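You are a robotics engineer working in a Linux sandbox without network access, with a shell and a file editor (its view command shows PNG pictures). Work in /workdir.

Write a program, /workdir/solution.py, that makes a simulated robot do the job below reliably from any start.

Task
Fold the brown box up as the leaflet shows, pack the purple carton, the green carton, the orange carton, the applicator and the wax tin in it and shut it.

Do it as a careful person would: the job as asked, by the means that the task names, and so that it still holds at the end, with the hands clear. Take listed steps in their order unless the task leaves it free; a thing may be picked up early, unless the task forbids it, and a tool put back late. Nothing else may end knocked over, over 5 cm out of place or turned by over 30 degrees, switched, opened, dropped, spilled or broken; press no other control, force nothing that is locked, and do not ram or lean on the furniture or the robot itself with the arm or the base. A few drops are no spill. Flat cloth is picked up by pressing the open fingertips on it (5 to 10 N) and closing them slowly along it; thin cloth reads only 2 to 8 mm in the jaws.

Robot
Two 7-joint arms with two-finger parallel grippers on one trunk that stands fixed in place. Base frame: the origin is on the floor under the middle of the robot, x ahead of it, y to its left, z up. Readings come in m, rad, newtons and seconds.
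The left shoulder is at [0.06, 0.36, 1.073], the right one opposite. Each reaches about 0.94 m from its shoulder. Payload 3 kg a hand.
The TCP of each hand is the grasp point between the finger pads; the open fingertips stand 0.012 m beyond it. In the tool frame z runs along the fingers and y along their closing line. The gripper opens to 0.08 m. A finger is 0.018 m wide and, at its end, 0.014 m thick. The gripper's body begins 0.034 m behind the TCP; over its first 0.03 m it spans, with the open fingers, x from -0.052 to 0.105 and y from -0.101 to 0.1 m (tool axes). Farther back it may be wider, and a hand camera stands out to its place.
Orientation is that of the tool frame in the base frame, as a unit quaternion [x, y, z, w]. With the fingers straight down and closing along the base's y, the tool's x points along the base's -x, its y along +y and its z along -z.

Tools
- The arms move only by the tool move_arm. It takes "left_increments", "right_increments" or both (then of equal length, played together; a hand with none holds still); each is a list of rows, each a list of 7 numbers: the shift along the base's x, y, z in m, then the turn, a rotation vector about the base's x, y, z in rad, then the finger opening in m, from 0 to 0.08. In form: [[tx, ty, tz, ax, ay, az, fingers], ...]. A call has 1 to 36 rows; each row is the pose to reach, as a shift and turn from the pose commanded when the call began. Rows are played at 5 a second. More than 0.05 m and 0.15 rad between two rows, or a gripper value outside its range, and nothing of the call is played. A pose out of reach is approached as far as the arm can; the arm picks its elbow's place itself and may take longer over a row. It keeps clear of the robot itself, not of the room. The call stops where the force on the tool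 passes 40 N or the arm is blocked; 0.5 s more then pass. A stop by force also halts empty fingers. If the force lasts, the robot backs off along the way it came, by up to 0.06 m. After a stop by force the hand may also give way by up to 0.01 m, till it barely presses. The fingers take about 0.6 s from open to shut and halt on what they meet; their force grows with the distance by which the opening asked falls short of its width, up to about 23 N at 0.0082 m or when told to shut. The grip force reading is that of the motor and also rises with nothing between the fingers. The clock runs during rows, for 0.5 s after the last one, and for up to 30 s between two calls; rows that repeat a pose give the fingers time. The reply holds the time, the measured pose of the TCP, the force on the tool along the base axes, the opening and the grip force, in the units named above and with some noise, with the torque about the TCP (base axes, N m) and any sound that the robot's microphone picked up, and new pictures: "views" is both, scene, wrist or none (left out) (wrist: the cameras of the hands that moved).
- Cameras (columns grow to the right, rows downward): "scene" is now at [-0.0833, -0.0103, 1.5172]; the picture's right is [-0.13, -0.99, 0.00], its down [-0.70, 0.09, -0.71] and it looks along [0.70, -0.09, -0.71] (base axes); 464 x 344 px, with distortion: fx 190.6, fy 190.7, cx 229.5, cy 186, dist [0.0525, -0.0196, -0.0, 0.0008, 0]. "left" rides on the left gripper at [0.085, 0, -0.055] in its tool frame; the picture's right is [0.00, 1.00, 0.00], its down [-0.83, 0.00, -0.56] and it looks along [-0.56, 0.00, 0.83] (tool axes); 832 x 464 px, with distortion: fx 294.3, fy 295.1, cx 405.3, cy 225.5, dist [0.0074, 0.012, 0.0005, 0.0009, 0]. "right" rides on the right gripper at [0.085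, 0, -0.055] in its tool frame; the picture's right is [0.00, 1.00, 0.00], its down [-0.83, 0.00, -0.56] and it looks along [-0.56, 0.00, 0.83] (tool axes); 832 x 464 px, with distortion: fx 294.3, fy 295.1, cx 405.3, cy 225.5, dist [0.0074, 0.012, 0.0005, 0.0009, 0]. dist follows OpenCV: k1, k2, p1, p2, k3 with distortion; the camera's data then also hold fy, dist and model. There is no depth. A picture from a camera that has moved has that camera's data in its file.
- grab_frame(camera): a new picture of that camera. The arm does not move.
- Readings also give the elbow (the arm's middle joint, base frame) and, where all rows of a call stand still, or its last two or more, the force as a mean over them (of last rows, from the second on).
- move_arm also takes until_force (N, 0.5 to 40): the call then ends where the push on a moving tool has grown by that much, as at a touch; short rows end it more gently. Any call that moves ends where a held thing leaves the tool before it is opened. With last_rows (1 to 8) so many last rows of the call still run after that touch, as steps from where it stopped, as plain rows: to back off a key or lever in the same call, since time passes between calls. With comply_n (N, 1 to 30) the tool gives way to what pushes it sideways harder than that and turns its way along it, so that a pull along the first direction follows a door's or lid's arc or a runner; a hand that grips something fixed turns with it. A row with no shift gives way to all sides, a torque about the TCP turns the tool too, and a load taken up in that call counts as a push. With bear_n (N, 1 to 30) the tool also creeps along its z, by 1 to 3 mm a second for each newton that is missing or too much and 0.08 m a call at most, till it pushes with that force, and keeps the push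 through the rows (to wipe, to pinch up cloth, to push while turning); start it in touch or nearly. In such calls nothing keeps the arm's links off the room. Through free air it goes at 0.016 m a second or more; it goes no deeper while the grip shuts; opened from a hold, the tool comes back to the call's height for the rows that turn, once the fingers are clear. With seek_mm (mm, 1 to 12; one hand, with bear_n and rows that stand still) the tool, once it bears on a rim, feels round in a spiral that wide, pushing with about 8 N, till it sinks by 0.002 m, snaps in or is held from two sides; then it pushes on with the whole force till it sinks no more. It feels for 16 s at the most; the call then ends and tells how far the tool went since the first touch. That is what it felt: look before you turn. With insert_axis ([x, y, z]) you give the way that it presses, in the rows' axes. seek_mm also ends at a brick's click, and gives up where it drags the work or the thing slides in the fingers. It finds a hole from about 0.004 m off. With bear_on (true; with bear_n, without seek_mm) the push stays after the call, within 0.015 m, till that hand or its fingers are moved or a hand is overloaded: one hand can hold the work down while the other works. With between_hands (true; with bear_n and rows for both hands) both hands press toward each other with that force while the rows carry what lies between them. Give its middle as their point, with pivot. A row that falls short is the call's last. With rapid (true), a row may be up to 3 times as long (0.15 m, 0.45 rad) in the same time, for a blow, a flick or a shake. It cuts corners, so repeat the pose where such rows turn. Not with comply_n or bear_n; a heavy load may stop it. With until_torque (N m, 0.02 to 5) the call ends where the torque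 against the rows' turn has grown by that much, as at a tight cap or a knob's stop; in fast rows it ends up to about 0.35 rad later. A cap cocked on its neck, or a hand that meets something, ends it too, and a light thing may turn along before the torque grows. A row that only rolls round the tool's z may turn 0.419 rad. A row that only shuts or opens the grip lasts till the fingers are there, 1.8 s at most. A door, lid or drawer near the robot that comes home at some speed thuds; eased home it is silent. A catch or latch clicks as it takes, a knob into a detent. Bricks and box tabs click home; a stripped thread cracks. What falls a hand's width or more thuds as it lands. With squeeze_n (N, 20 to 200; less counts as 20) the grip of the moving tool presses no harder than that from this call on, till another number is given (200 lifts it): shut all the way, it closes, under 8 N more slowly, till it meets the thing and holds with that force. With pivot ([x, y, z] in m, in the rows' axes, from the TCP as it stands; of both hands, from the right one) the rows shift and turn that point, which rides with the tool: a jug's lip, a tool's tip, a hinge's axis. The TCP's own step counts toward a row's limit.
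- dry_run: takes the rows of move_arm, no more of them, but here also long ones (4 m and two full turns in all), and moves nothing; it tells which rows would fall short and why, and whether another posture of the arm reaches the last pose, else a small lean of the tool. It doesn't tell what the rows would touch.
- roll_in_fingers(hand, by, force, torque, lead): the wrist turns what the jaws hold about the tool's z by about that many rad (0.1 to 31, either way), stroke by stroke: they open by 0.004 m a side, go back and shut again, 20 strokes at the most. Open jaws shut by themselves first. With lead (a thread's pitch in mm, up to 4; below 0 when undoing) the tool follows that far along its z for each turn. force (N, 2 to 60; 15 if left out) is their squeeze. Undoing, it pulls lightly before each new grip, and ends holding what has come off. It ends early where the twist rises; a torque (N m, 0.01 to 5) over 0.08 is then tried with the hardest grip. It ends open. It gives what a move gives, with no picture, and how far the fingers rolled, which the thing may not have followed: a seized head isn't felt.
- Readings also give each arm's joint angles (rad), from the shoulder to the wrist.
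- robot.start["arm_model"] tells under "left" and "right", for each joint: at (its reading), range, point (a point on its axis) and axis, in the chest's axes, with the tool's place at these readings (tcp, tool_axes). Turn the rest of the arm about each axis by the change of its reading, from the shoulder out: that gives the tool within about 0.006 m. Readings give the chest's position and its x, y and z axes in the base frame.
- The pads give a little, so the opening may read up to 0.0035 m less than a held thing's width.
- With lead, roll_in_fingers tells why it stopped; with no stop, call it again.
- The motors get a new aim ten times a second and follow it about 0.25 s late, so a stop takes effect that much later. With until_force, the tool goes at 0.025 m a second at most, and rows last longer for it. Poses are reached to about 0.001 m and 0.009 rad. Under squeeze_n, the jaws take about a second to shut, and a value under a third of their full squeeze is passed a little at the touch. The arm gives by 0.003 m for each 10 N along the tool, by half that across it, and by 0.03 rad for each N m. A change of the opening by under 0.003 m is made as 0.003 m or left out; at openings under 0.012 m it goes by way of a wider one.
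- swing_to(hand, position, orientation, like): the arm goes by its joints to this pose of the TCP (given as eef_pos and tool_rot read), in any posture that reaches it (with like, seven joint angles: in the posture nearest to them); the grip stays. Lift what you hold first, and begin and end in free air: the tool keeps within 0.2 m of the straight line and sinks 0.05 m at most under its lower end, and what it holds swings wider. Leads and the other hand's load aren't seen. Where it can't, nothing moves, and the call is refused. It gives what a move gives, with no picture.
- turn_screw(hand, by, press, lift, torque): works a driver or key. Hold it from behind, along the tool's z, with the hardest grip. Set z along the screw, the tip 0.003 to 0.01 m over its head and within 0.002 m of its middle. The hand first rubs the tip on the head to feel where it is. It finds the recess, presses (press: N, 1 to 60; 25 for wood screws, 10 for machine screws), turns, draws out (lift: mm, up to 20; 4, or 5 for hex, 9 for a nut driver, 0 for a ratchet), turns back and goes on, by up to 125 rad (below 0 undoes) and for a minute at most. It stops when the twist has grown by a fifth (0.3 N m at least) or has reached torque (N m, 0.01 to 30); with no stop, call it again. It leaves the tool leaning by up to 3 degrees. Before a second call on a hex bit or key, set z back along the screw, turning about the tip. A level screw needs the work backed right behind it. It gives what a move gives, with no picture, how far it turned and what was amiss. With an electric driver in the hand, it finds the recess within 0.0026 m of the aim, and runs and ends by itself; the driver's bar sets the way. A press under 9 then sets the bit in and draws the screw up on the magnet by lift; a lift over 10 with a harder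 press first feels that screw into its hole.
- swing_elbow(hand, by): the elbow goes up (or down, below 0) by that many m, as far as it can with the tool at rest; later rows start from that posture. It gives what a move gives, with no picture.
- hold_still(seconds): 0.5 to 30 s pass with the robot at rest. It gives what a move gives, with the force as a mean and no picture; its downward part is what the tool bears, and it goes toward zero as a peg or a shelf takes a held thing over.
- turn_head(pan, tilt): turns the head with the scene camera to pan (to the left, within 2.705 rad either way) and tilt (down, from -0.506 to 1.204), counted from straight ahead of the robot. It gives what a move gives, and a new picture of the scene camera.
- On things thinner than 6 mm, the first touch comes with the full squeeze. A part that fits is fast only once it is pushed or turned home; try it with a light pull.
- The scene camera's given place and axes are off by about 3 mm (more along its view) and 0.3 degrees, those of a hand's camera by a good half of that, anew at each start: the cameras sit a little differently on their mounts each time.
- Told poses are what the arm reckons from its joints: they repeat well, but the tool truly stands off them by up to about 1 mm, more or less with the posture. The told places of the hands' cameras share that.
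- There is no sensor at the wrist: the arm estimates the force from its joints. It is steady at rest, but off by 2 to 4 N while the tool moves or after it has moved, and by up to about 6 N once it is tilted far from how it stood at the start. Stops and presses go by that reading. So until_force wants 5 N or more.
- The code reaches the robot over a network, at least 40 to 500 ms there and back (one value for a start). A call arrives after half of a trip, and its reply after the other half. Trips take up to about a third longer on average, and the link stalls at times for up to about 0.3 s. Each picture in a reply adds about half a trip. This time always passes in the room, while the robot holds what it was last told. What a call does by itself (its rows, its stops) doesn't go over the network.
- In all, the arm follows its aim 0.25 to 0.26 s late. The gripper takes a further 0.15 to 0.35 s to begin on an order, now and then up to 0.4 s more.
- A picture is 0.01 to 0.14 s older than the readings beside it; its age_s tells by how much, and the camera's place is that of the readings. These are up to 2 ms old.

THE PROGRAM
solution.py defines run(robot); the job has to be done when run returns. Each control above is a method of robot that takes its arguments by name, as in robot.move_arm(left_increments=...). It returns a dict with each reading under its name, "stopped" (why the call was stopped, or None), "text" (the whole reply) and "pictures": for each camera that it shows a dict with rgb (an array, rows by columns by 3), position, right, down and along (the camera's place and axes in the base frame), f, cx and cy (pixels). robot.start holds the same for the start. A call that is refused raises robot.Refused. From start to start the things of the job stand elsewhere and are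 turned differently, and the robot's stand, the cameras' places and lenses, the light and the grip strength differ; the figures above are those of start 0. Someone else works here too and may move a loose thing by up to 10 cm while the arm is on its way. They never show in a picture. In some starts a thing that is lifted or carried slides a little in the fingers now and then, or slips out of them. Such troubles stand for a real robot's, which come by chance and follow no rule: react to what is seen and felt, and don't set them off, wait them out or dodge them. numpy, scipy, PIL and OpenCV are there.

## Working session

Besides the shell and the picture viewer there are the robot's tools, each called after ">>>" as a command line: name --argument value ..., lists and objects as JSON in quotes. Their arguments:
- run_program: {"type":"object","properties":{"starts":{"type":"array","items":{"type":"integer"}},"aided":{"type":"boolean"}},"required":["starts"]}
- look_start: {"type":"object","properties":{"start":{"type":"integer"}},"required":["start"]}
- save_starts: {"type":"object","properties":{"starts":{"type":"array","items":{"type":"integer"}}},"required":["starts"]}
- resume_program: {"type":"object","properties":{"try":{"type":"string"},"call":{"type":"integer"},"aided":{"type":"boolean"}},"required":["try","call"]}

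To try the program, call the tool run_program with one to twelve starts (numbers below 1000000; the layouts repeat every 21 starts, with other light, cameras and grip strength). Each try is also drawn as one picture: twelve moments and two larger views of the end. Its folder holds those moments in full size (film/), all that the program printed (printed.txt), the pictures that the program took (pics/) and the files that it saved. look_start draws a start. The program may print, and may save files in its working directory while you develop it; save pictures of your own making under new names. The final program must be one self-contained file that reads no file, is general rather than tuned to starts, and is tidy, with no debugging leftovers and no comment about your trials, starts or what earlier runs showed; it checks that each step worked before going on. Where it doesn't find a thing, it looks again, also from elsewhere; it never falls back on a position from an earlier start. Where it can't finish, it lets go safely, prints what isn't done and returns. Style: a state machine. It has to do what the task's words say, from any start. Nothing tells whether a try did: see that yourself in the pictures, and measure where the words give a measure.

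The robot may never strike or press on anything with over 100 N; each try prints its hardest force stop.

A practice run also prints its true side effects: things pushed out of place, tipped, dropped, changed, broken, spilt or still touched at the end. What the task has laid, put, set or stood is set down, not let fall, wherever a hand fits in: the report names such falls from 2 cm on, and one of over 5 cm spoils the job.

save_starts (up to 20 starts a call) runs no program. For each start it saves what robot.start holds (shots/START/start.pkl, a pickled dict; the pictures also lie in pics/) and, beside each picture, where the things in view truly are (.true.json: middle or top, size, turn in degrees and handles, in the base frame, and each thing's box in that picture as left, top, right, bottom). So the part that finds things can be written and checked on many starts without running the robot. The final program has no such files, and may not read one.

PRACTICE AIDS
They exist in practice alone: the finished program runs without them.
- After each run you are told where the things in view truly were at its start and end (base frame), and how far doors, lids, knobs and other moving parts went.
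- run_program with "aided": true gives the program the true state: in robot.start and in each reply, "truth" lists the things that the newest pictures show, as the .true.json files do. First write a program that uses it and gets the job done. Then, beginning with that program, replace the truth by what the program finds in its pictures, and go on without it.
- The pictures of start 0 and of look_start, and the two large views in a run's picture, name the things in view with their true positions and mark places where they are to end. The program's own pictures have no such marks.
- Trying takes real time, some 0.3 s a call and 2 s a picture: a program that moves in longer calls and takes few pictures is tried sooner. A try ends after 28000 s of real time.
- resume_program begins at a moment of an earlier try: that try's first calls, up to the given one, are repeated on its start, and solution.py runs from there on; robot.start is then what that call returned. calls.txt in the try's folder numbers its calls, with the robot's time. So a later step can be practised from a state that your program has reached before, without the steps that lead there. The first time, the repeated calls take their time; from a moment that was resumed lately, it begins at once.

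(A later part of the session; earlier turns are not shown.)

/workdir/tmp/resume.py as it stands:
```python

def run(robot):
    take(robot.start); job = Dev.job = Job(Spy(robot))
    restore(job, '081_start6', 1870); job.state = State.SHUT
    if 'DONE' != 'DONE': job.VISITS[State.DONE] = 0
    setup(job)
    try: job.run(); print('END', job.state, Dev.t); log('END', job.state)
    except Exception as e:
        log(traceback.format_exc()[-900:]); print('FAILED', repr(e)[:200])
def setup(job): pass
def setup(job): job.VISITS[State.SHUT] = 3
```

```bash
cd /workdir && cat src/f_job.py src/e_pack.py
```

```text
# ---------------------------------------------------------------------------- the job

class State(enum.Enum):
    SURVEY = 'find the blank'
    SIDES = 'fold the sides up'
    EARS = 'fold the ears in'
    INNER = 'raise the inner wall'
    FRONT = 'raise the front wall'
    LOCK = 'lock the front wall with its tabs'
    FLAP = "fold the lid's flap"
    WINGS = "fold the lid's wings"
    BACK = 'raise the back wall'
    PACK = 'pack the goods'
    SHUT = 'shut the lid'
    DONE = 'done'


class Job:
    """The state machine. Each state's method makes at most one move and gives the next state.

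    After each move the box is looked at, and the state judges the outcome from what is seen.
    """

    VISITS = {State.SURVEY: 4, State.SIDES: 50, State.EARS: 20, State.INNER: 40, State.FRONT: 12, State.LOCK: 10,
              State.FLAP: 40, State.WINGS: 40, State.BACK: 16, State.PACK: 40, State.SHUT: 10}

    def __init__(self, robot):
        self.arms = Arms(robot)
        self.hands = Hands(self.arms)
        self.eyes = Eyes(self.arms)
        self.packer = Packer(self.arms, self.eyes)
        self.state = State.SURVEY
        self.box = None
        self.due = None         # the look that the last move calls for
        self.strokes = collections.Counter()    # how often each choice of strokes has come up for a panel
        self.pressed = False    # whether the lid has been pressed home since it was last swung

    def run(self):
        visits, trouble = collections.Counter(), ''
        while self.state is not State.DONE and visits[self.state] < self.VISITS[self.state]:
            visits[self.state] += 1
            try:
                if trouble:
                    trouble = ''
                    self.withdraw()
                if self.due:
                    self.box, self.due = self.eyes.look(self.box, *self.due), None
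                self.state = getattr(self, self.state.name.lower())()
            except Setback as setback:
                trouble = f' ({setback})'
                self.hands.note(f'lost SETBACK {setback}')
        self.withdraw()
        if self.state is not State.DONE:
            left = list(State)[list(State).index(self.state):-1]
            print(f'Could not {self.state.value}{trouble}. Not done: ' + '; '.join(state.value for state in left) + '.')

    def withdraw(self):
        """Lets go and parks both hands, as far as they can."""
        for step in (self.hands.retreat, lambda: self.arms.park(LEFT), lambda: self.arms.park(RIGHT)):
            with contextlib.suppress(Setback):
                step()

    def expect(self, focus, *moved):
        """Notes which panels the coming move will fold, and the Y at which to look afterwards."""
        self.due = focus, moved

    def fold_of(self, name):
        return self.box.folds[name]

    # ---- keeping the box where the hands can work on it

    def workplace(self, front, rear):
        """The place by the table's edge with that many mm free towards the tray and the towel."""
        room = self.eyes.room
        x = room.edge + (0.11 if room.edge < 0.545 else 0.10)
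        tray, towel = (p[np.abs(p[:, 0] - x) < 0.11, 1] for p in (room.tray, room.towel))
        y = max(-0.19, towel.max(initial=-1) + rear / 1000)
        return Box(x, min(y, tray.min(initial=1) - front / 1000), math.pi, self.box.folds)

    def bring_to(self, goal, focus, inward=25, sideways=20, askew=6):
        """Carries the box to the goal if it has strayed too far. Tells whether it did."""
        off = goal.local(self.box.origin)
        if abs(off[0]) < inward and abs(off[1]) < sideways and abs(math.degrees(wrap(self.box.yaw - goal.yaw))) < askew:
            return False
        self.expect(focus)
        self.hands.carry(self.box, goal)
        self.box = goal
        return True

    def bend_on(self, name, focus, most):
        """The next stroke on a panel, chosen by how far it stands up. If one fails, another gets its turn."""
        crease, hands = Crease(self.box, name, most=most, table_edge=self.eyes.room.edge), self.hands
        if crease.overhangs and crease.fold < 28:
            strokes = hands.bend,
        else:
            strokes = next(strokes for below, *strokes in (
                (FLAT, hands.pry), (11, hands.pry, hands.bend), (20, hands.bend, hands.bend, hands.pry),
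                (28, hands.bend, hands.bend, hands.turn_up), (60, hands.turn_up, hands.bend), (180, hands.overfold))
                if crease.fold < below)
        tried = self.strokes[(name, *strokes)]
        self.strokes[(name, *strokes)] += 1
        self.expect(focus, name)
        strokes[tried % len(strokes)](crease)

    def fold_held(self, move, name, most):
        """One hand holds the sheet down while the other makes the move."""
        hold = HOLDS[name]
        worker = OTHER[hold.hand]
        self.expect(0, name)
        self.arms.park(worker)
        self.hands.press_sheet(self.box, hold)
        move(worker, self.box, name, most)
        self.arms.park(worker)
        self.hands.stop_pressing(hold.hand)

    # ---- the states

    def survey(self):
        self.box = self.eyes.survey()
        self.expect(0)
        return State.SIDES

    def sides(self):
        if self.fold_of('near side') > 52 and self.bring_to(self.workplace(230, 385), 0):
            return State.SIDES
        for side in SIDES:
            if self.fold_of(side) < 19:
                self.bend_on(side, 0, 66)
            elif self.fold_of(side) < 79:
                self.fold_held(self.hands.push_side, side, 147)
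            else:
                continue
            return State.SIDES
        return State.EARS

    def ears(self):
        for ear in BACK_EARS + FRONT_EARS:
            least, most = (40, 105) if ear in BACK_EARS else (72, 138)
            if self.fold_of(ear) < least:
                if not self.bring_to(self.workplace(230, 385), 0, 12, 12, 4):
                    self.fold_held(self.hands.sweep_ear, ear, most)
                return State.EARS
        return State.INNER

    def inner(self):
        if Crease(self.box, 'ridge').fold >= 50:
            return State.FRONT
        if not self.bring_to(self.workplace(230, 385), -70):
            self.bend_on('ridge', -70, 130)
        return State.INNER

    def front(self):
        if self.fold_of('front') > 20:
            return State.LOCK
        if not self.bring_to(self.workplace(200, 385), -70, 12, 12, 4):
            self.expect(-70, 'front', 'ridge')
            self.hands.press_back_ears(self.box)
            self.hands.pull_front(self.box)
            self.hands.stop_pressing(RIGHT)
        return State.FRONT

    def lock(self):
        if self.hands.clicked and self.fold_of('front') > 80:
            self.expect(150)
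            self.box.folds.update(ridge=90.0, inner=90.0)
            if self.hands.press_ridge(self.box) < 57.5:
                return State.FLAP
            self.hands.clicked = False
            return State.LOCK
        self.expect(-70, 'front', 'ridge', 'inner', *BACK_EARS)
        self.hands.roll_front(self.box)
        self.box.folds.update(dict.fromkeys(['front', 'ridge', 'inner', *SIDES, *FRONT_EARS], 90.0))
        return State.LOCK

    def flap(self):
        if self.fold_of('flap') >= 99:
            return State.WINGS
        if not self.bring_to(self.workplace(130, 460), 220):
            self.bend_on('flap', 220, 178)
        return State.FLAP

    def wings(self):
        for wing in WINGS:
            if self.fold_of(wing) < 47:
                if not self.bring_to(self.workplace(130, 460), 220, 20, 50):
                    self.bend_on(wing, 220, 95)
                return State.WINGS
        return State.BACK

    def back(self):
        slope = self.fold_of('back') + self.fold_of('lid')
        if slope > 24:
            self.expect(-50)
            return State.PACK
        if self.bring_to(self.workplace(215, 350), 150, 12, 12, 4):
            return State.BACK
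        lacking = [ear for ear in BACK_EARS if self.fold_of(ear) < 76]
        self.expect(100, *lacking or ['back', 'lid'])
        self.arms.park(RIGHT)
        self.hands.grip_near_side(self.box, -30, 18)
        for ear in lacking:
            self.hands.tuck_ear(self.box, ear)
        if not lacking and slope < 9:
            self.hands.lift_lid(self.box)
        elif not lacking:
            self.hands.raise_back(self.box)
        self.hands.release_near_side()
        return State.BACK

    def pack(self):
        self.expect(-50)
        goods = self.eyes.find_goods(self.box)
        loose = [good for good in goods if not self.box.holds(good.foot)]
        if not loose:
            self.expect(100)
            return State.SHUT
        loose.sort(key=lambda good: np.linalg.norm(good.foot - self.box.point(*RELAY, 0)))
        for hand in (RIGHT, LEFT):
            for good in loose:
                others = [other for other in goods if other is not good] + tray_rim(self.eyes.room.tray)
                grasp = plan_grasp(hand, good, self.box, others)
                if grasp:
                    self.packer.pack(good, grasp, self.box, others)
                    return State.PACK
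        raise Setback(f'the {loose[0].name} is out of reach')

    def shut(self):
        gape = 180 - self.fold_of('back') - self.fold_of('lid')
        self.expect(0, 'back', 'lid')
        if gape < 10 and self.pressed:
            if len(self.eyes.goods_showing(self.box)) > 1:
                self.box.folds.update(back=45.0, lid=25.0)
                self.pressed = False
                raise Setback('the goods still show')
            if min(map(self.fold_of, WINGS)) < 25:
                raise Setback('a wing of the lid lies outside the box')
            return State.DONE
        self.pressed = False
        if gape < 25:
            self.pressed = self.hands.press_lid(self.box) < 58.5
            self.box.folds.update(back=90.0, lid=90.0 if self.pressed else 75.0)
        elif (slope := self.hands.shut_lid(self.box)) > 160:
            self.box.folds.update(dict.fromkeys(['back', *WINGS, *BACK_EARS], 90.0), lid=slope - 90)
        else:
            self.box.folds.update(back=60.0, lid=25.0)
        return State.SHUT


def run(robot):
    Job(robot).run()


# ---------------------------------------------------------------------------- packing

PLACES = {'purple carton': (-52, -25), 'green carton': (48, 40), 'orange carton': (-2, -22),
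          'applicator': (50, -34), 'wax tin': (-40, 45)}
RELAY = (20, -170)      # where the left hand passes goods on to the right one
Grasp = collections.namedtuple('Grasp', 'hand tip turn opening pitch height')


def hand_outline(opening):
    """Points on the underside of a hand, from its fingertips in the tool's axes."""
    points = [(x, y, 47) for x in (-24, 0, 24) for y in np.linspace(-103, 103, 37)]
    points += [(x, y, up) for x, up in ((-52, 57), (70, 62), (89, 62), (108, 62)) for y in (-17, 17)]
    points += [(x, s * (opening / 2 + y), up) for x in (-9, 9) for s in (-1, 1)
               for y, up in ((0, 0), (7, 0), (14, 0), (20, 24), (26, 32))]
    return np.array(points) * [0.001, 0.001, -0.001]


def height_under(points, box, goods):
    """The height of the box's walls or of the goods under the points."""
    x, y, _ = np.moveaxis((points - box.origin) @ box.turn.as_matrix() * 1000, -1, 0)
    within, around = (np.abs(x) < 98) & (np.abs(y) < 81), (np.abs(x) < 105) & (y > -95) & (y < 95)
    heights = np.where(around & ~within, TABLE + 0.055, TABLE + CARD / 1000)
    for good in goods:
        local = (points - good.foot) @ turn_about(UP, good.yaw).as_matrix() * 1000
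        over = (np.abs(local[..., :2]) < np.array(good.size[:2]) / 2 + 1.5).all(-1)
        heights = np.maximum(heights, over * (good.foot[2] + good.size[2] / 1000))
    return heights


def tray_rim(tray):
    """The four sides of the tray's rim, with a margin, as things to keep clear of."""
    corners = cv2.boxPoints(cv2.minAreaRect(np.float32(tray)))
    return [Good('rim', np.array([*(a + b) / 2, TABLE]), atand(*(b - a)[::-1]), (1000 * np.linalg.norm(b - a), 18, 10))
            for a, b in zip(corners, np.roll(corners, 1, 0))]


def plan_grasp(hand, good, box, others):
    """The plainest grasp across the good that is in reach and clear of the rest, or None.

    The right hand grasps from straight above, as it must in the box. The left one may lean.
    """
    if hand == RIGHT and good.foot[1] > 0.07:
        return None
    leans, round_good = hand == LEFT, good.name == TIN
    if round_good:
        yaws = [(yaw, 0) for yaw in range(0, 360, 15)]
    else:
        skews = (0, -15, 15, -30, 30, -40, 40) if leans else (0,)
        yaws = [(good.yaw + end + skew, skew) for end in (0, 180) for skew in skews]
    options = []
    for yaw, skew in yaws:
        twist = abs(wrap(math.radians(yaw + 180) - WRIST_MIDDLE[hand]))
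        options += [(pitch + 2 * abs(roll) + height + 0.6 * abs(skew) + 4 * twist, yaw, skew, pitch, roll, height)
                    for pitch in (range(0, 46, 5) if leans else [0])
                    for roll in (range(-15, 16, 3) if leans and not round_good else [0])
                    for height in range(9, good.size[2] - 4, 3) if twist < 2.6]
    for _, yaw, skew, pitch, roll, height in sorted(options):
        turn = (Rot.from_euler('ZY', [yaw, -pitch], degrees=True) * tool_turn(-UP, [1, 0, 0])
                * Rot.from_euler('x', roll, degrees=True))
        tip = good.foot + UP * height / 1000 + turn.apply(UP * 0.004 * sind(pitch))
        opening = good.size[1] / cosd(skew) + 18 * abs(tand(skew)) + 14
        if stretch(hand, tip, turn) < REACH + 0.002:
            points = tip + turn.apply(np.vstack([hand_outline(opening), hand_outline(good.size[1])]))
            if (points[:, 2] - np.maximum(height_under(points, box, others), good.foot[2])).min() > 0.002:
                return Grasp(hand, tip, turn, min(opening, 80), pitch, tip[2] - good.foot[2])
    return None


def plan_place(good, grasp, box, packed):
    """The free spot in the box nearest to the good's own place; if none is free, one on top of others."""
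    length, width, height = good.size
    turn = tool_turn(-UP, box.way(0, 1, 0))
    spots = np.array(PLACES[good.name]) + np.mgrid[-120:121:3, -90:91:3].reshape(2, -1).T
    spots = spots[(np.abs(spots) < [88 - width / 2, 78 - length / 2]).all(1)]
    feet = box.origin + box.turn.apply(np.column_stack([spots, np.zeros(len(spots))])) / 1000
    sole = np.mgrid[-0.5:0.5:5j, -0.5:0.5:9j, 0:1].reshape(3, -1).T * [width, length, 0] / 1000
    under = height_under(feet[:, None] + box.turn.apply(sole), box, packed)
    feet[:, 2] = under.max(1)
    hand = feet[:, None] + UP * grasp.height + turn.apply(hand_outline(width + 6))
    borne = (under > feet[:, 2:] - 0.003).mean(1)
    clear = (hand[..., 2] - height_under(hand, box, packed)).min(1) > 0
    cost = (np.linalg.norm(spots - PLACES[good.name], axis=1) + 300 * (feet[:, 2] > TABLE + 0.005) + 500 * (1 - borne)
            + 1000 * ~clear + 2000 * (feet[:, 2] + height / 1000 > TABLE + 0.052))
    return feet[np.argmin(cost)], turn


class Packer:
    """Picks goods up and sets them down."""

    def __init__(self, arms, eyes):
        self.arms, self.eyes = arms, eyes

    def approach(self, good, grasp, box, others):
        """Looks at the good from close by. Gives it with the grasp for where it lies now."""
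        hand = grasp.hand
        self.arms.park(OTHER[hand])
        for _ in range(3):
            self.arms.travel(hand, grasp.tip - grasp.turn.apply(UP * 0.07), grasp.turn, 80)
            seen = self.eyes.find_good(good.name, [self.eyes.view(hand)], box, good.foot)
            grasp = seen and plan_grasp(hand, seen, box, others)
            if not grasp:
                break
            if np.linalg.norm(seen.foot - good.foot) < 0.012:
                return seen, grasp
            good = seen
        raise Setback(f'the {good.name} is not where it was')

    def pick(self, good, grasp):
        arms, hand, back = self.arms, grasp.hand, -grasp.turn.apply(UP)
        arms.must(hand, *[(grasp.tip + back * 0.045, grasp.turn, grasp.opening)] * 3)
        if not arms.move(hand, (grasp.tip, grasp.turn), step=0.004, until_force=10):
            raise Setback(f'the fingers met something beside the {good.name}')
        arms.set_jaws(hand, 0)
        if not 0.5 * good.size[1] < arms.gap(hand) < good.size[1] + 8:
            raise Setback(f'the {good.name} is not between the fingers')
        self.carry(good, hand, (grasp.tip + back * 0.03, grasp.turn), step=0.01)

    def carry(self, good, hand, *waypoints, **options):
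        """Moves with the good, and on if it slides in the fingers. Tells whether it arrived."""
        for _ in range(3):
            arrived = self.arms.move(hand, *waypoints, laden=True, **options)
            if self.arms.gap(hand) < 0.4 * good.size[1]:
                raise Setback(f'the {good.name} slipped out')
            if arrived:
                return True
            waypoints = waypoints[-1:]
        return False

    def put(self, good, grasp, foot, turn, over, room=12, slack=0.012):
        """Carries the good so high over the table and lowers it until it touches down.

        If that is more than the slack too early, the good stays in the hand. Tells whether it was set down.
        """
        arms, hand, tip = self.arms, grasp.hand, foot + UP * grasp.height
        here, here_turn = arms.aim[hand]
        height = max(TABLE + over + grasp.height, here[2])
        if not (self.carry(good, hand, (np.array([*here[:2], height]), here_turn))
                and self.carry(good, hand, (np.array([*tip[:2], height]), turn), step=0.03)):
            return False
        self.note('over', good)
        arms.move(hand, (tip - UP * 0.003, turn), step=0.003, laden=True, until_force=7)
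        self.note('down', good)
        if arms.gap(hand) > 0.4 * good.size[1] and arms.tip(hand)[2] > tip[2] + slack:
            self.carry(good, hand, (np.array([*tip[:2], height]), turn), step=0.02)
            return False
        tip = arms.tip(hand)
        arms.must(hand, *[(tip, turn, good.size[1] + room)] * 4, (tip - turn.apply(UP * 0.03), turn),
                  (tip + UP * 0.11, turn), step=0.02)
        return True

    def pack(self, good, grasp, box, others):
        """The right hand puts the good in the box, the left one where the right can take it."""
        good, grasp = self.approach(good, grasp, box, others)
        self.pick(good, grasp)
        if grasp.hand == RIGHT and self.put(good, grasp, *plan_place(good, grasp, box, others), 0.074, 6):
            return
        ahead = -1 if grasp.hand == LEFT and grasp.pitch <= 10 else 1
        turn = tool_turn(box.way(0, ahead * sind(grasp.pitch), -cosd(grasp.pitch)), box.way(0, ahead, 0))
        for x in (0, 55, -55):
            if self.put(good, grasp, box.point(RELAY[0] + x, RELAY[1], 0), turn, 0.045):
                return
        self.put(good, grasp, grasp.tip - UP * grasp.height, grasp.turn, 0.045, slack=0.05)
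        raise Setback(f'no room to set the {good.name} down')

    def note(self, tag, good):
        pass
```

View /workdir/runs/090_start6/film.png

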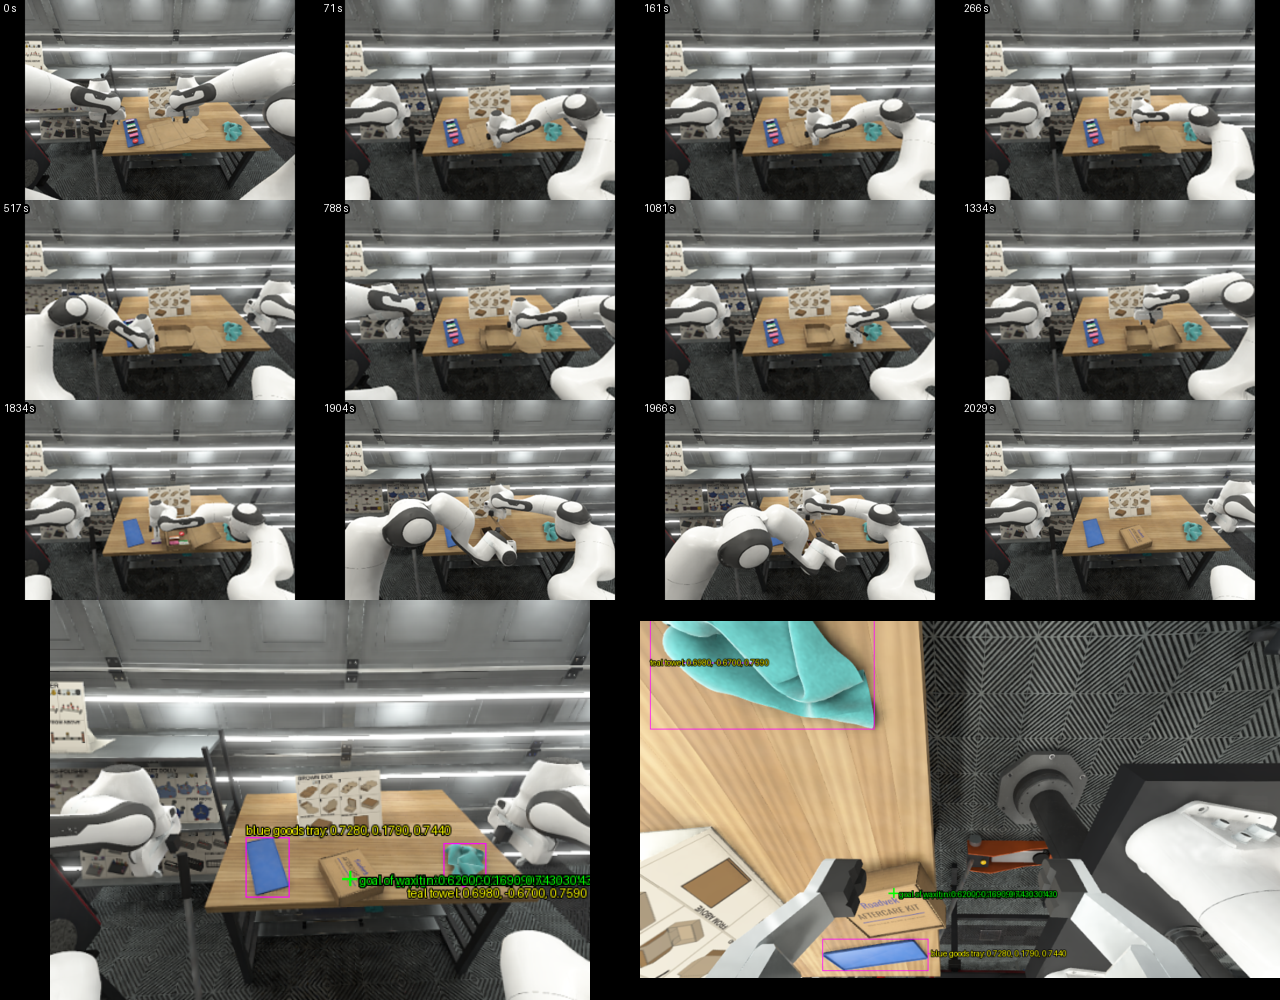

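```bash
cd /workdir && cat tmp/s1.py; cat dev/r.sh; cat src/z_dev.py; sed -n 1,200p runs/090_start6/log.txt | cut -c1-330 | head -70
```

```text
def setup(job): job.VISITS[State.SHUT] = 3
#!/bin/bash
# r.sh RUN T STATE UNTIL [extra.py]: builds a solution that goes on from time T of RUN
cd /workdir
cat > tmp/resume.py <<F

def run(robot):
    take(robot.start); job = Dev.job = Job(Spy(robot))
    restore(job, '$1', $2); job.state = State.$3
    if '$4' != 'DONE': job.VISITS[State.$4] = 0
    setup(job)
    try: job.run(); print('END', job.state, Dev.t); log('END', job.state)
    except Exception as e:
        log(traceback.format_exc()[-900:]); print('FAILED', repr(e)[:200])
def setup(job): pass
F
[ -n "$5" ] && cat $5 >> tmp/resume.py
src/build.sh dev tmp/resume.py
python3 dev/c.py $1 $(($2-3)) $(($2+3))


# ============================================================================ DEV SHIM
import json, traceback, time
np.set_printoptions(precision=3, suppress=True, linewidth=160)
TRUE_NAME = {'near side': 'right side', 'far side': 'left side', 'near front ear': 'right front ear', 'near back ear': 'right back ear',
             'far front ear': 'left front ear', 'far back ear': 'left back ear', 'front': 'front wall', 'ridge': 'wall top', 'inner': 'inner wall',
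             'back': 'back wall', 'lid': 'lid', 'flap': 'lid flap', 'near wing': 'right lid wing', 'far wing': 'left lid wing'}
SHORT = dict(zip(TRUE_NAME, 'RS LS RFE RBE LFE LBE FW WT IW BW LID FL RW LW'.split()))
class Dev:
    things = {}; fresh = {}; pics = []; folds = dict.fromkeys(HINGED, 0.0); shown = dict(folds); t = 0; job = None; room = None
def log(*a):
    with open('log.txt', 'a') as f: print(f'{Dev.t:5.0f}', *a, file=f)
def take(rep):
    Dev.t = rep.get('time_s', Dev.t)
    for t in rep.get('truth', []) or []:
        old = Dev.things.get(t['name'])
        if old and t['name'] in list(GOODS) + ['blue goods tray'] and np.linalg.norm(np.subtract(old['centre'], t['centre'])) > 0.003:
            log('   moved', t['name'], old['centre'], '->', t['centre'], t['yaw'], t['tilt'])
        Dev.things[t['name']] = Dev.fresh[t['name']] = t
    for n, tn in TRUE_NAME.items():
        if 'brown box ' + tn in Dev.things: Dev.folds[n] = Dev.things['brown box ' + tn]['now']
def true_box():
    if 'brown box' not in Dev.things: return None
    b = Dev.things['brown box']; box = Box(*b['centre'][:2], math.radians(b['yaw']), Dev.folds)
    P, Q = [[0, 0]], [b['centre'][:2]]
    F = panel_frames(Dev.folds)
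    for n, tn in TRUE_NAME.items():
        t = Dev.fresh.get('brown box ' + tn)
        if t and n in MIDDLE:
            R, s = F[n]; P.append((R[0] @ [*MIDDLE[n], 1.5] + s[0])[:2] / 1000); Q.append(t['centre'][:2])
    if len(P) > 3 and 'brown box' in Dev.fresh and Dev.folds['lid'] < 20:
        P, Q = np.array(P), np.array(Q); p, q = P - P.mean(0), Q - Q.mean(0)
        yaw = math.atan2((p[:, 0] * q[:, 1] - p[:, 1] * q[:, 0]).sum(), (p * q).sum())
        o = Q.mean(0) - Rot.from_euler('z', yaw).as_matrix()[:2, :2] @ P.mean(0)
        box = Box(*o, yaw, Dev.folds)
    return box
MIDDLE = {'near side': (128, 0), 'far side': (-128, 0), 'front': (0, -118), 'back': (0, 118), 'lid': (0, 230.75), 'ridge': (0, -148), 'flap': (0, 339.5)}
def describe(box):
    ch = ' '.join(f'{SHORT[n]}={v:.0f}' for n, v in box.folds.items() if abs(v - Dev.shown[n]) > 1.5)
    Dev.shown.update({n: v for n, v in box.folds.items() if abs(v - Dev.shown[n]) > 1.5})
    return f'({box.origin[0]:.3f},{box.origin[1]:.3f},{math.degrees(wrap(box.yaw - math.pi)):+.1f}) {ch}'
def record(kind, **more):
    with open('looks.jsonl', 'a') as f:
        f.write(json.dumps({'kind': kind, 't': Dev.t, 'pics': Dev.pics, 'things': Dev.fresh, 'folds': Dev.folds, **more}) + '\n')
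    Dev.pics = []
def dump(box): return box and [*map(float, box.origin[:2]), float(box.yaw), dict(box.folds)]
class Spy:
    def __init__(self, robot): self.r = robot; self.start = robot.start; self.Refused = robot.Refused; self.calls = 0
    def __getattr__(self, name):
        def call(**kw):
            rep = getattr(self.r, name)(**kw); self.calls += 1
            if name != 'grab_frame' and not Dev.pics: Dev.fresh = {}
            take(rep)
            if name == 'grab_frame': Dev.pics.append([kw['camera'], [float(v) for v in rep['pictures'][kw['camera']]['position']]])
            if rep['stopped'] and 'as was asked' not in rep['stopped']: log('   STOP', rep['stopped'][:75])
            for l in rep['text'].split('\n'):
                if any(w in l.lower() for w in ('sound', 'click', 'heard', 'thud')): log('   SOUND', l[:120])
            return rep
        return call
_arrived = Arms.arrived
def arrived(self, hand):
    ok = _arrived(self, hand)
    if not ok:
        (tip, turn), (aim, aim_turn) = self.pose(hand), self.aim[hand]
        log('   short', hand, aim, f'by {np.linalg.norm(tip - aim):.3f} {(turn * aim_turn.inv()).magnitude():.2f} stretch {stretch(hand, aim, aim_turn):.3f} F', self.force(hand).round(), [f.name for f in traceback.extract_stack()[-7:-2]][:4], self.reply[hand + '_joint angles'])
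    return ok
Arms.arrived = arrived
_park = Arms.park
def park(self, hand):
    _park(self, hand); q = np.array(self.reply[hand + '_joint angles'])
    if np.abs(q - Dev.parked.get(hand, 9)).max() > 0.3: Dev.parked[hand] = q; log('   parked', hand, q.round(2))
Arms.park = park; Dev.parked = {}
def traced(name):
    f = getattr(Hands, name)
    def g(self, *a, **k):
        log(name, *[x for x in a if isinstance(x, (str, int, float))], *[f'fold {x.fold:.0f} w {x.width}' for x in a if isinstance(x, Crease)], f'call {self.arms.robot.calls}')
        r = f(self, *a, **k)
        if r is not None: log('   ->', r)
        return r
    setattr(Hands, name, g)
for _n in 'pry bend turn_up overfold push_side carry sweep_ear tuck_ear pull_front roll_front press_ridge lift_lid raise_back shut_lid press_lid tuck_flap'.split(): traced(_n)
_step_off = Hands.step_off
def step_off(self, crease):
    A = self.arms; f = A.force(RIGHT); roll = self.roll_of(crease); g = A.gap(RIGHT)
    log(f'   end roll {roll:.1f} inset {-(crease.local(A.tip(RIGHT))[0] - (g / 2 + 9) * cosd(roll)):.1f} gap {g:.1f} grip {A.grip(RIGHT):.0f} F {f @ crease.outward:.0f},{f[2]:.0f}')
    _step_off(self, crease)
Hands.step_off = step_off
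_level = Hands.level
def level(self, crease, gap, table, force):
    ok = _level(self, crease, gap, table, force)
    log(f'   level table {table:.2f} roll {self.roll_of(crease):.2f} high {self.height_of(crease, gap / 2) - table:.2f} F {self.arms.force(RIGHT)[2]:.0f} e {(crease.point(crease.width, 0)[0] - Dev.job.eyes.room.edge) * 1000:.0f}')
    return ok
Hands.level = level
def note(self, tag):
    if tag.startswith('lost'): return log('  ', tag[:150])
    if not Dev.things: return log('  ', tag, self.arms.force(RIGHT).round(), self.arms.force(LEFT).round())
    take(self.arms.robot.r.grab_frame(camera='scene'))
    log('  ', tag, describe(true_box()), Dev.things['brown box']['tilt'], self.arms.force(RIGHT).round(), self.arms.force(LEFT).round())
Hands.note = note
def errors(box, names):
    t = true_box()
    if t is None: return ''
    e, y = t.local(box.origin), math.degrees(wrap(box.yaw - t.yaw))
    out = f' E({e[0]:.1f},{e[1]:.1f},{y:.1f})' if np.abs(e).max() > 1.6 or abs(y) > 0.5 else ''
    return out + ''.join(f' E:{SHORT[n]}{box.folds[n] - t.folds[n]:+.0f}' for n in HINGED if abs(box.folds[n] - t.folds[n]) > (2.5 if n in names else 6)
                         and not (t.folds['front'] > 80 and n in FRONT_EARS + ['ridge', 'inner']))
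_track = BoxFit.track
def track(self, moved):
    prior = dump(self.box); ok = _track(self, moved)
    record('box', prior=prior, moved=list(moved), true=dump(true_box()), est=dump(self.box), ok=bool(ok), mount=list(Dev.job.eyes.mount[RIGHT]))
    log('   box' if ok else '   NOBOX', describe(true_box() or self.box) + errors(self.box, moved), f'q{self.quality(PANELS):.2f}')
    return ok
BoxFit.track = track
_survey = Eyes.survey
def survey(self):
    box = _survey(self); room = self.room
    record('survey', true=dump(true_box()), est=dump(box), mount=list(self.mount[RIGHT]))
    log(f'room edge {room.edge:.3f} tray {room.tray.min(0)} {room.tray.max(0)} towel {room.towel[:, 1].max(initial=-1):.3f} mount {(self.mount[RIGHT] * 1000).round(1)}', describe(box) + errors(box, []))
    return box
Eyes.survey = survey
def good_text(g):
    if g is None: return 'None'
    t = Dev.fresh.get(g.name); out = f'{g.name[:3]}({g.foot[0]:.3f},{g.foot[1]:.3f},{wrap(g.yaw, 180):.0f})' + ('S' if g.size != GOODS[g.name] else '')
    if t:
        e = (g.foot - t['centre'])[:2] * 1000; y = 0 if g.name == TIN else wrap(g.yaw - t['yaw'], 180)
        if np.abs(e).max() > 2.5 or abs(y) > 4 or t['tilt'] > 4: out += f"E({e[0]:.0f},{e[1]:.0f},{y:.0f},t{t['tilt']})"
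    return out
_find_goods = Eyes.find_goods
def find_goods(self, box):
    try: goods = _find_goods(self, box)
    finally: record('goods')
    log('   goods', *[good_text(g) for g in goods if 'E(' in good_text(g)], 'in:', *[f'{g.name[:3]}{box.local(g.foot)[:2].round()}' for g in goods if box.holds(g.foot)][-5:] if sum(box.holds(g.foot) for g in goods) > 4 else [sum(box.holds(g.foot) for g in goods)])
    return goods
Eyes.find_goods = find_goods
_find_good = Eyes.find_good
def find_good(self, name, views, box, near=None):
    g = _find_good(self, name, views, box, near)
    if near is not None: record('good', name=name); log('   hover', good_text(g))
    return g
Eyes.find_good = find_good
_pick = Packer.pick
def pick(self, good, grasp):
    log('pick', good.name, grasp.hand, f'pitch {grasp.pitch} open {grasp.opening:.0f} call {self.arms.robot.calls}'); Dev.hand = grasp.hand
    _pick(self, good, grasp)
Packer.pick = pick
def pnote(self, tag, good):
    A, h = self.arms, Dev.hand; out = f'gap {A.gap(h):.1f} z {(A.tip(h)[2] - TABLE) * 1000:.0f} F {A.force(h)[2]:.0f}'
    if Dev.things:
        take(A.robot.r.grab_frame(camera=h)); t = Dev.things[good.name]; tip, turn = A.pose(h)
        out += f" in hand {(turn.inv().apply(np.array(t['centre']) - tip) * 1000).round()} tilt {t['tilt']}"
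    log('  ', tag, out)
Packer.note = pnote
def run(robot):
    take(robot.start); job = Dev.job = Job(Spy(robot))
    try: job.run(); print('END', job.state, Dev.t); log('END', job.state)
    except Exception as e:
        log(traceback.format_exc()[-900:]); print('FAILED', repr(e)[:200])
def restore(job, run, t):
    """the state of the job as it was before time t in an earlier run"""
    import sys; sys.path.insert(0, '/workdir/dev'); import data
    L = data.looks(run); last = [l for l in L if l['t'] <= t and l['kind'] == 'box'][-1]; first = [l for l in L if l['kind'] == 'survey'][-1]
    job.eyes.mount[RIGHT] = np.array(last['mount']); job.box = Box(*last['est']); Dev.folds.update(last['folds']); Dev.things.update(last['things'])
    job.eyes.room = measure_room([View(data.picture(f)) for f in first['files'][:-5] + first['files'][-2:]])
    job.hands.clicked = job.box.folds['front'] > 80
 1869 shut_lid call 0
 1896    ready (0.624,-0.185,+2.0) FW=90 WT=90 IW=89 BW=28 LID=36 FL=100 RS=90 RW=52 RFE=90 RBE=87 LS=89 LW=53 LFE=90 LBE=90 0 [ 1. -1. -1.] [ 1.  1. -2.]
 1898    moved purple carton [0.674, -0.159, 0.756] -> [0.665, -0.151, 0.756] 97.0 0
 1898    moved green carton [0.577, -0.229, 0.752] -> [0.574, -0.23, 0.752] 97.0 0
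 1898    moved orange carton [0.625, -0.164, 0.753] -> [0.616, -0.16, 0.753] 96.0 0
 1898    moved applicator [0.573, -0.156, 0.754] -> [0.563, -0.156, 0.754] 97.0 0
 1898    moved wax tin [0.666, -0.23, 0.753] -> [0.663, -0.224, 0.753] 131.0 0
 1898    squeezed (0.617,-0.183,+7.0) LID=34 RW=104 LW=79 0 [ 7.  1. -1.] [-4.  2. -4.]
 1901    moved purple carton [0.665, -0.151, 0.756] -> [0.664, -0.132, 0.756] 100.0 0
 1901    moved green carton [0.574, -0.23, 0.752] -> [0.578, -0.218, 0.752] 100.0 0
 1901    moved orange carton [0.616, -0.16, 0.753] -> [0.616, -0.144, 0.753] 100.0 0
 1901    moved applicator [0.563, -0.156, 0.754] -> [0.563, -0.143, 0.754] 100.0 0
 1901    moved wax tin [0.663, -0.224, 0.753] -> [0.667, -0.206, 0.753] 135.0 0
 1901    STOP stopped in row 13 (right hand): the force on the tool passed its limit at 4
 1901    down (0.617,-0.168,+10.0) LID=40 RW=83 LW=75 0 [1. 0. 4.] [ 1.  2. -3.]
 1904    moved purple carton [0.664, -0.132, 0.756] -> [0.661, -0.133, 0.762] 104.0 7
 1904    moved green carton [0.578, -0.218, 0.752] -> [0.58, -0.225, 0.77] 104.0 7
 1904    moved orange carton [0.616, -0.144, 0.753] -> [0.613, -0.149, 0.765] 103.0 7
 1904    moved applicator [0.563, -0.143, 0.754] -> [0.56, -0.151, 0.773] 104.0 7
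 1904    moved wax tin [0.667, -0.206, 0.753] -> [0.668, -0.207, 0.76] 138.0 7
 1904    let go (0.615,-0.171,+13.0)  7 [-5.  3. 10.] [ 2.  2. -3.]
 1905    home (0.615,-0.172,+13.0)  7 [-3. -0. 18.] [ 1.  2. -3.]
 1909    moved purple carton [0.662, -0.134, 0.762] -> [0.66, -0.134, 0.756] 104.0 0
 1909    moved green carton [0.58, -0.225, 0.77] -> [0.577, -0.225, 0.752] 104.0 0
 1909    moved orange carton [0.614, -0.149, 0.765] -> [0.612, -0.149, 0.753] 103.0 0
 1909    moved applicator [0.561, -0.151, 0.773] -> [0.558, -0.151, 0.754] 104.0 0
 1909    moved wax tin [0.668, -0.207, 0.76] -> [0.666, -0.208, 0.753] 138.0 0
 1910    moved purple carton [0.66, -0.134, 0.756] -> [0.659, -0.13, 0.756] 105.0 0
 1910    moved wax tin [0.666, -0.208, 0.753] -> [0.668, -0.204, 0.753] 139.0 0
 1910    -> 139.8857142857143
 1922    parked left [-2.06  0.69  2.02  2.51 -0.7   1.09 -1.13]
 1928    box (0.615,-0.169,+14.5) BW=38 LID=18 RW=57 LW=54 LBE=85 q0.95
 1928 shut_lid call 21
 1958    ready (0.614,-0.169,+15.0) LID=37 LBE=90 0 [-1.  0. -1.] [-0.  2. -3.]
 1960    moved purple carton [0.659, -0.13, 0.756] -> [0.655, -0.129, 0.756] 106.0 0
 1960    moved orange carton [0.611, -0.147, 0.753] -> [0.608, -0.146, 0.753] 106.0 0
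 1960    moved applicator [0.558, -0.151, 0.754] -> [0.554, -0.151, 0.754] 106.0 0
 1960    squeezed (0.611,-0.168,+16.0) RW=97 LW=90 0 [ 5.  2. -1.] [-3.  0. -3.]
 1964    moved purple carton [0.655, -0.129, 0.756] -> [0.658, -0.127, 0.756] 108.0 0
 1964    moved green carton [0.577, -0.224, 0.752] -> [0.583, -0.225, 0.752] 109.0 0
 1964    moved orange carton [0.608, -0.146, 0.753] -> [0.611, -0.146, 0.753] 108.0 0
 1964    moved applicator [0.554, -0.151, 0.754] -> [0.557, -0.153, 0.754] 108.0 0
 1964    moved wax tin [0.666, -0.202, 0.753] -> [0.67, -0.201, 0.753] 142.0 0
 1964    down (0.615,-0.169,+18.0) LID=60 LW=92 0 [-0. -0.  3.] [-1. -0. -3.]
 1966    moved purple carton [0.658, -0.127, 0.756] -> [0.661, -0.126, 0.756] 108.0 0
 1966    moved orange carton [0.611, -0.146, 0.753] -> [0.614, -0.144, 0.753] 108.0 0
 1966    moved applicator [0.557, -0.153, 0.754] -> [0.56, -0.151, 0.754] 108.0 0
 1966    moved wax tin [0.67, -0.201, 0.753] -> [0.674, -0.199, 0.753] 142.0 0
 1966    let go (0.618,-0.167,+18.0) RW=88 LW=87 0 [-2. -1. -2.] [ 2.  2. -3.]
 1974    home (0.619,-0.167,+18.0) LID=89 0 [ 1. -0.  5.] [ 2.  2. -2.]
 1978    -> 178.51428571428573
 1996    box (0.619,-0.167,+18.0) BW=90 q1.01
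 1996 press_lid call 48
 2021    -> 53.40011988383253
 2028    parked right [-2.01  1.3   1.84  2.26 -1.19  1.59 -1.29]
 2028 END State.SHUT
```

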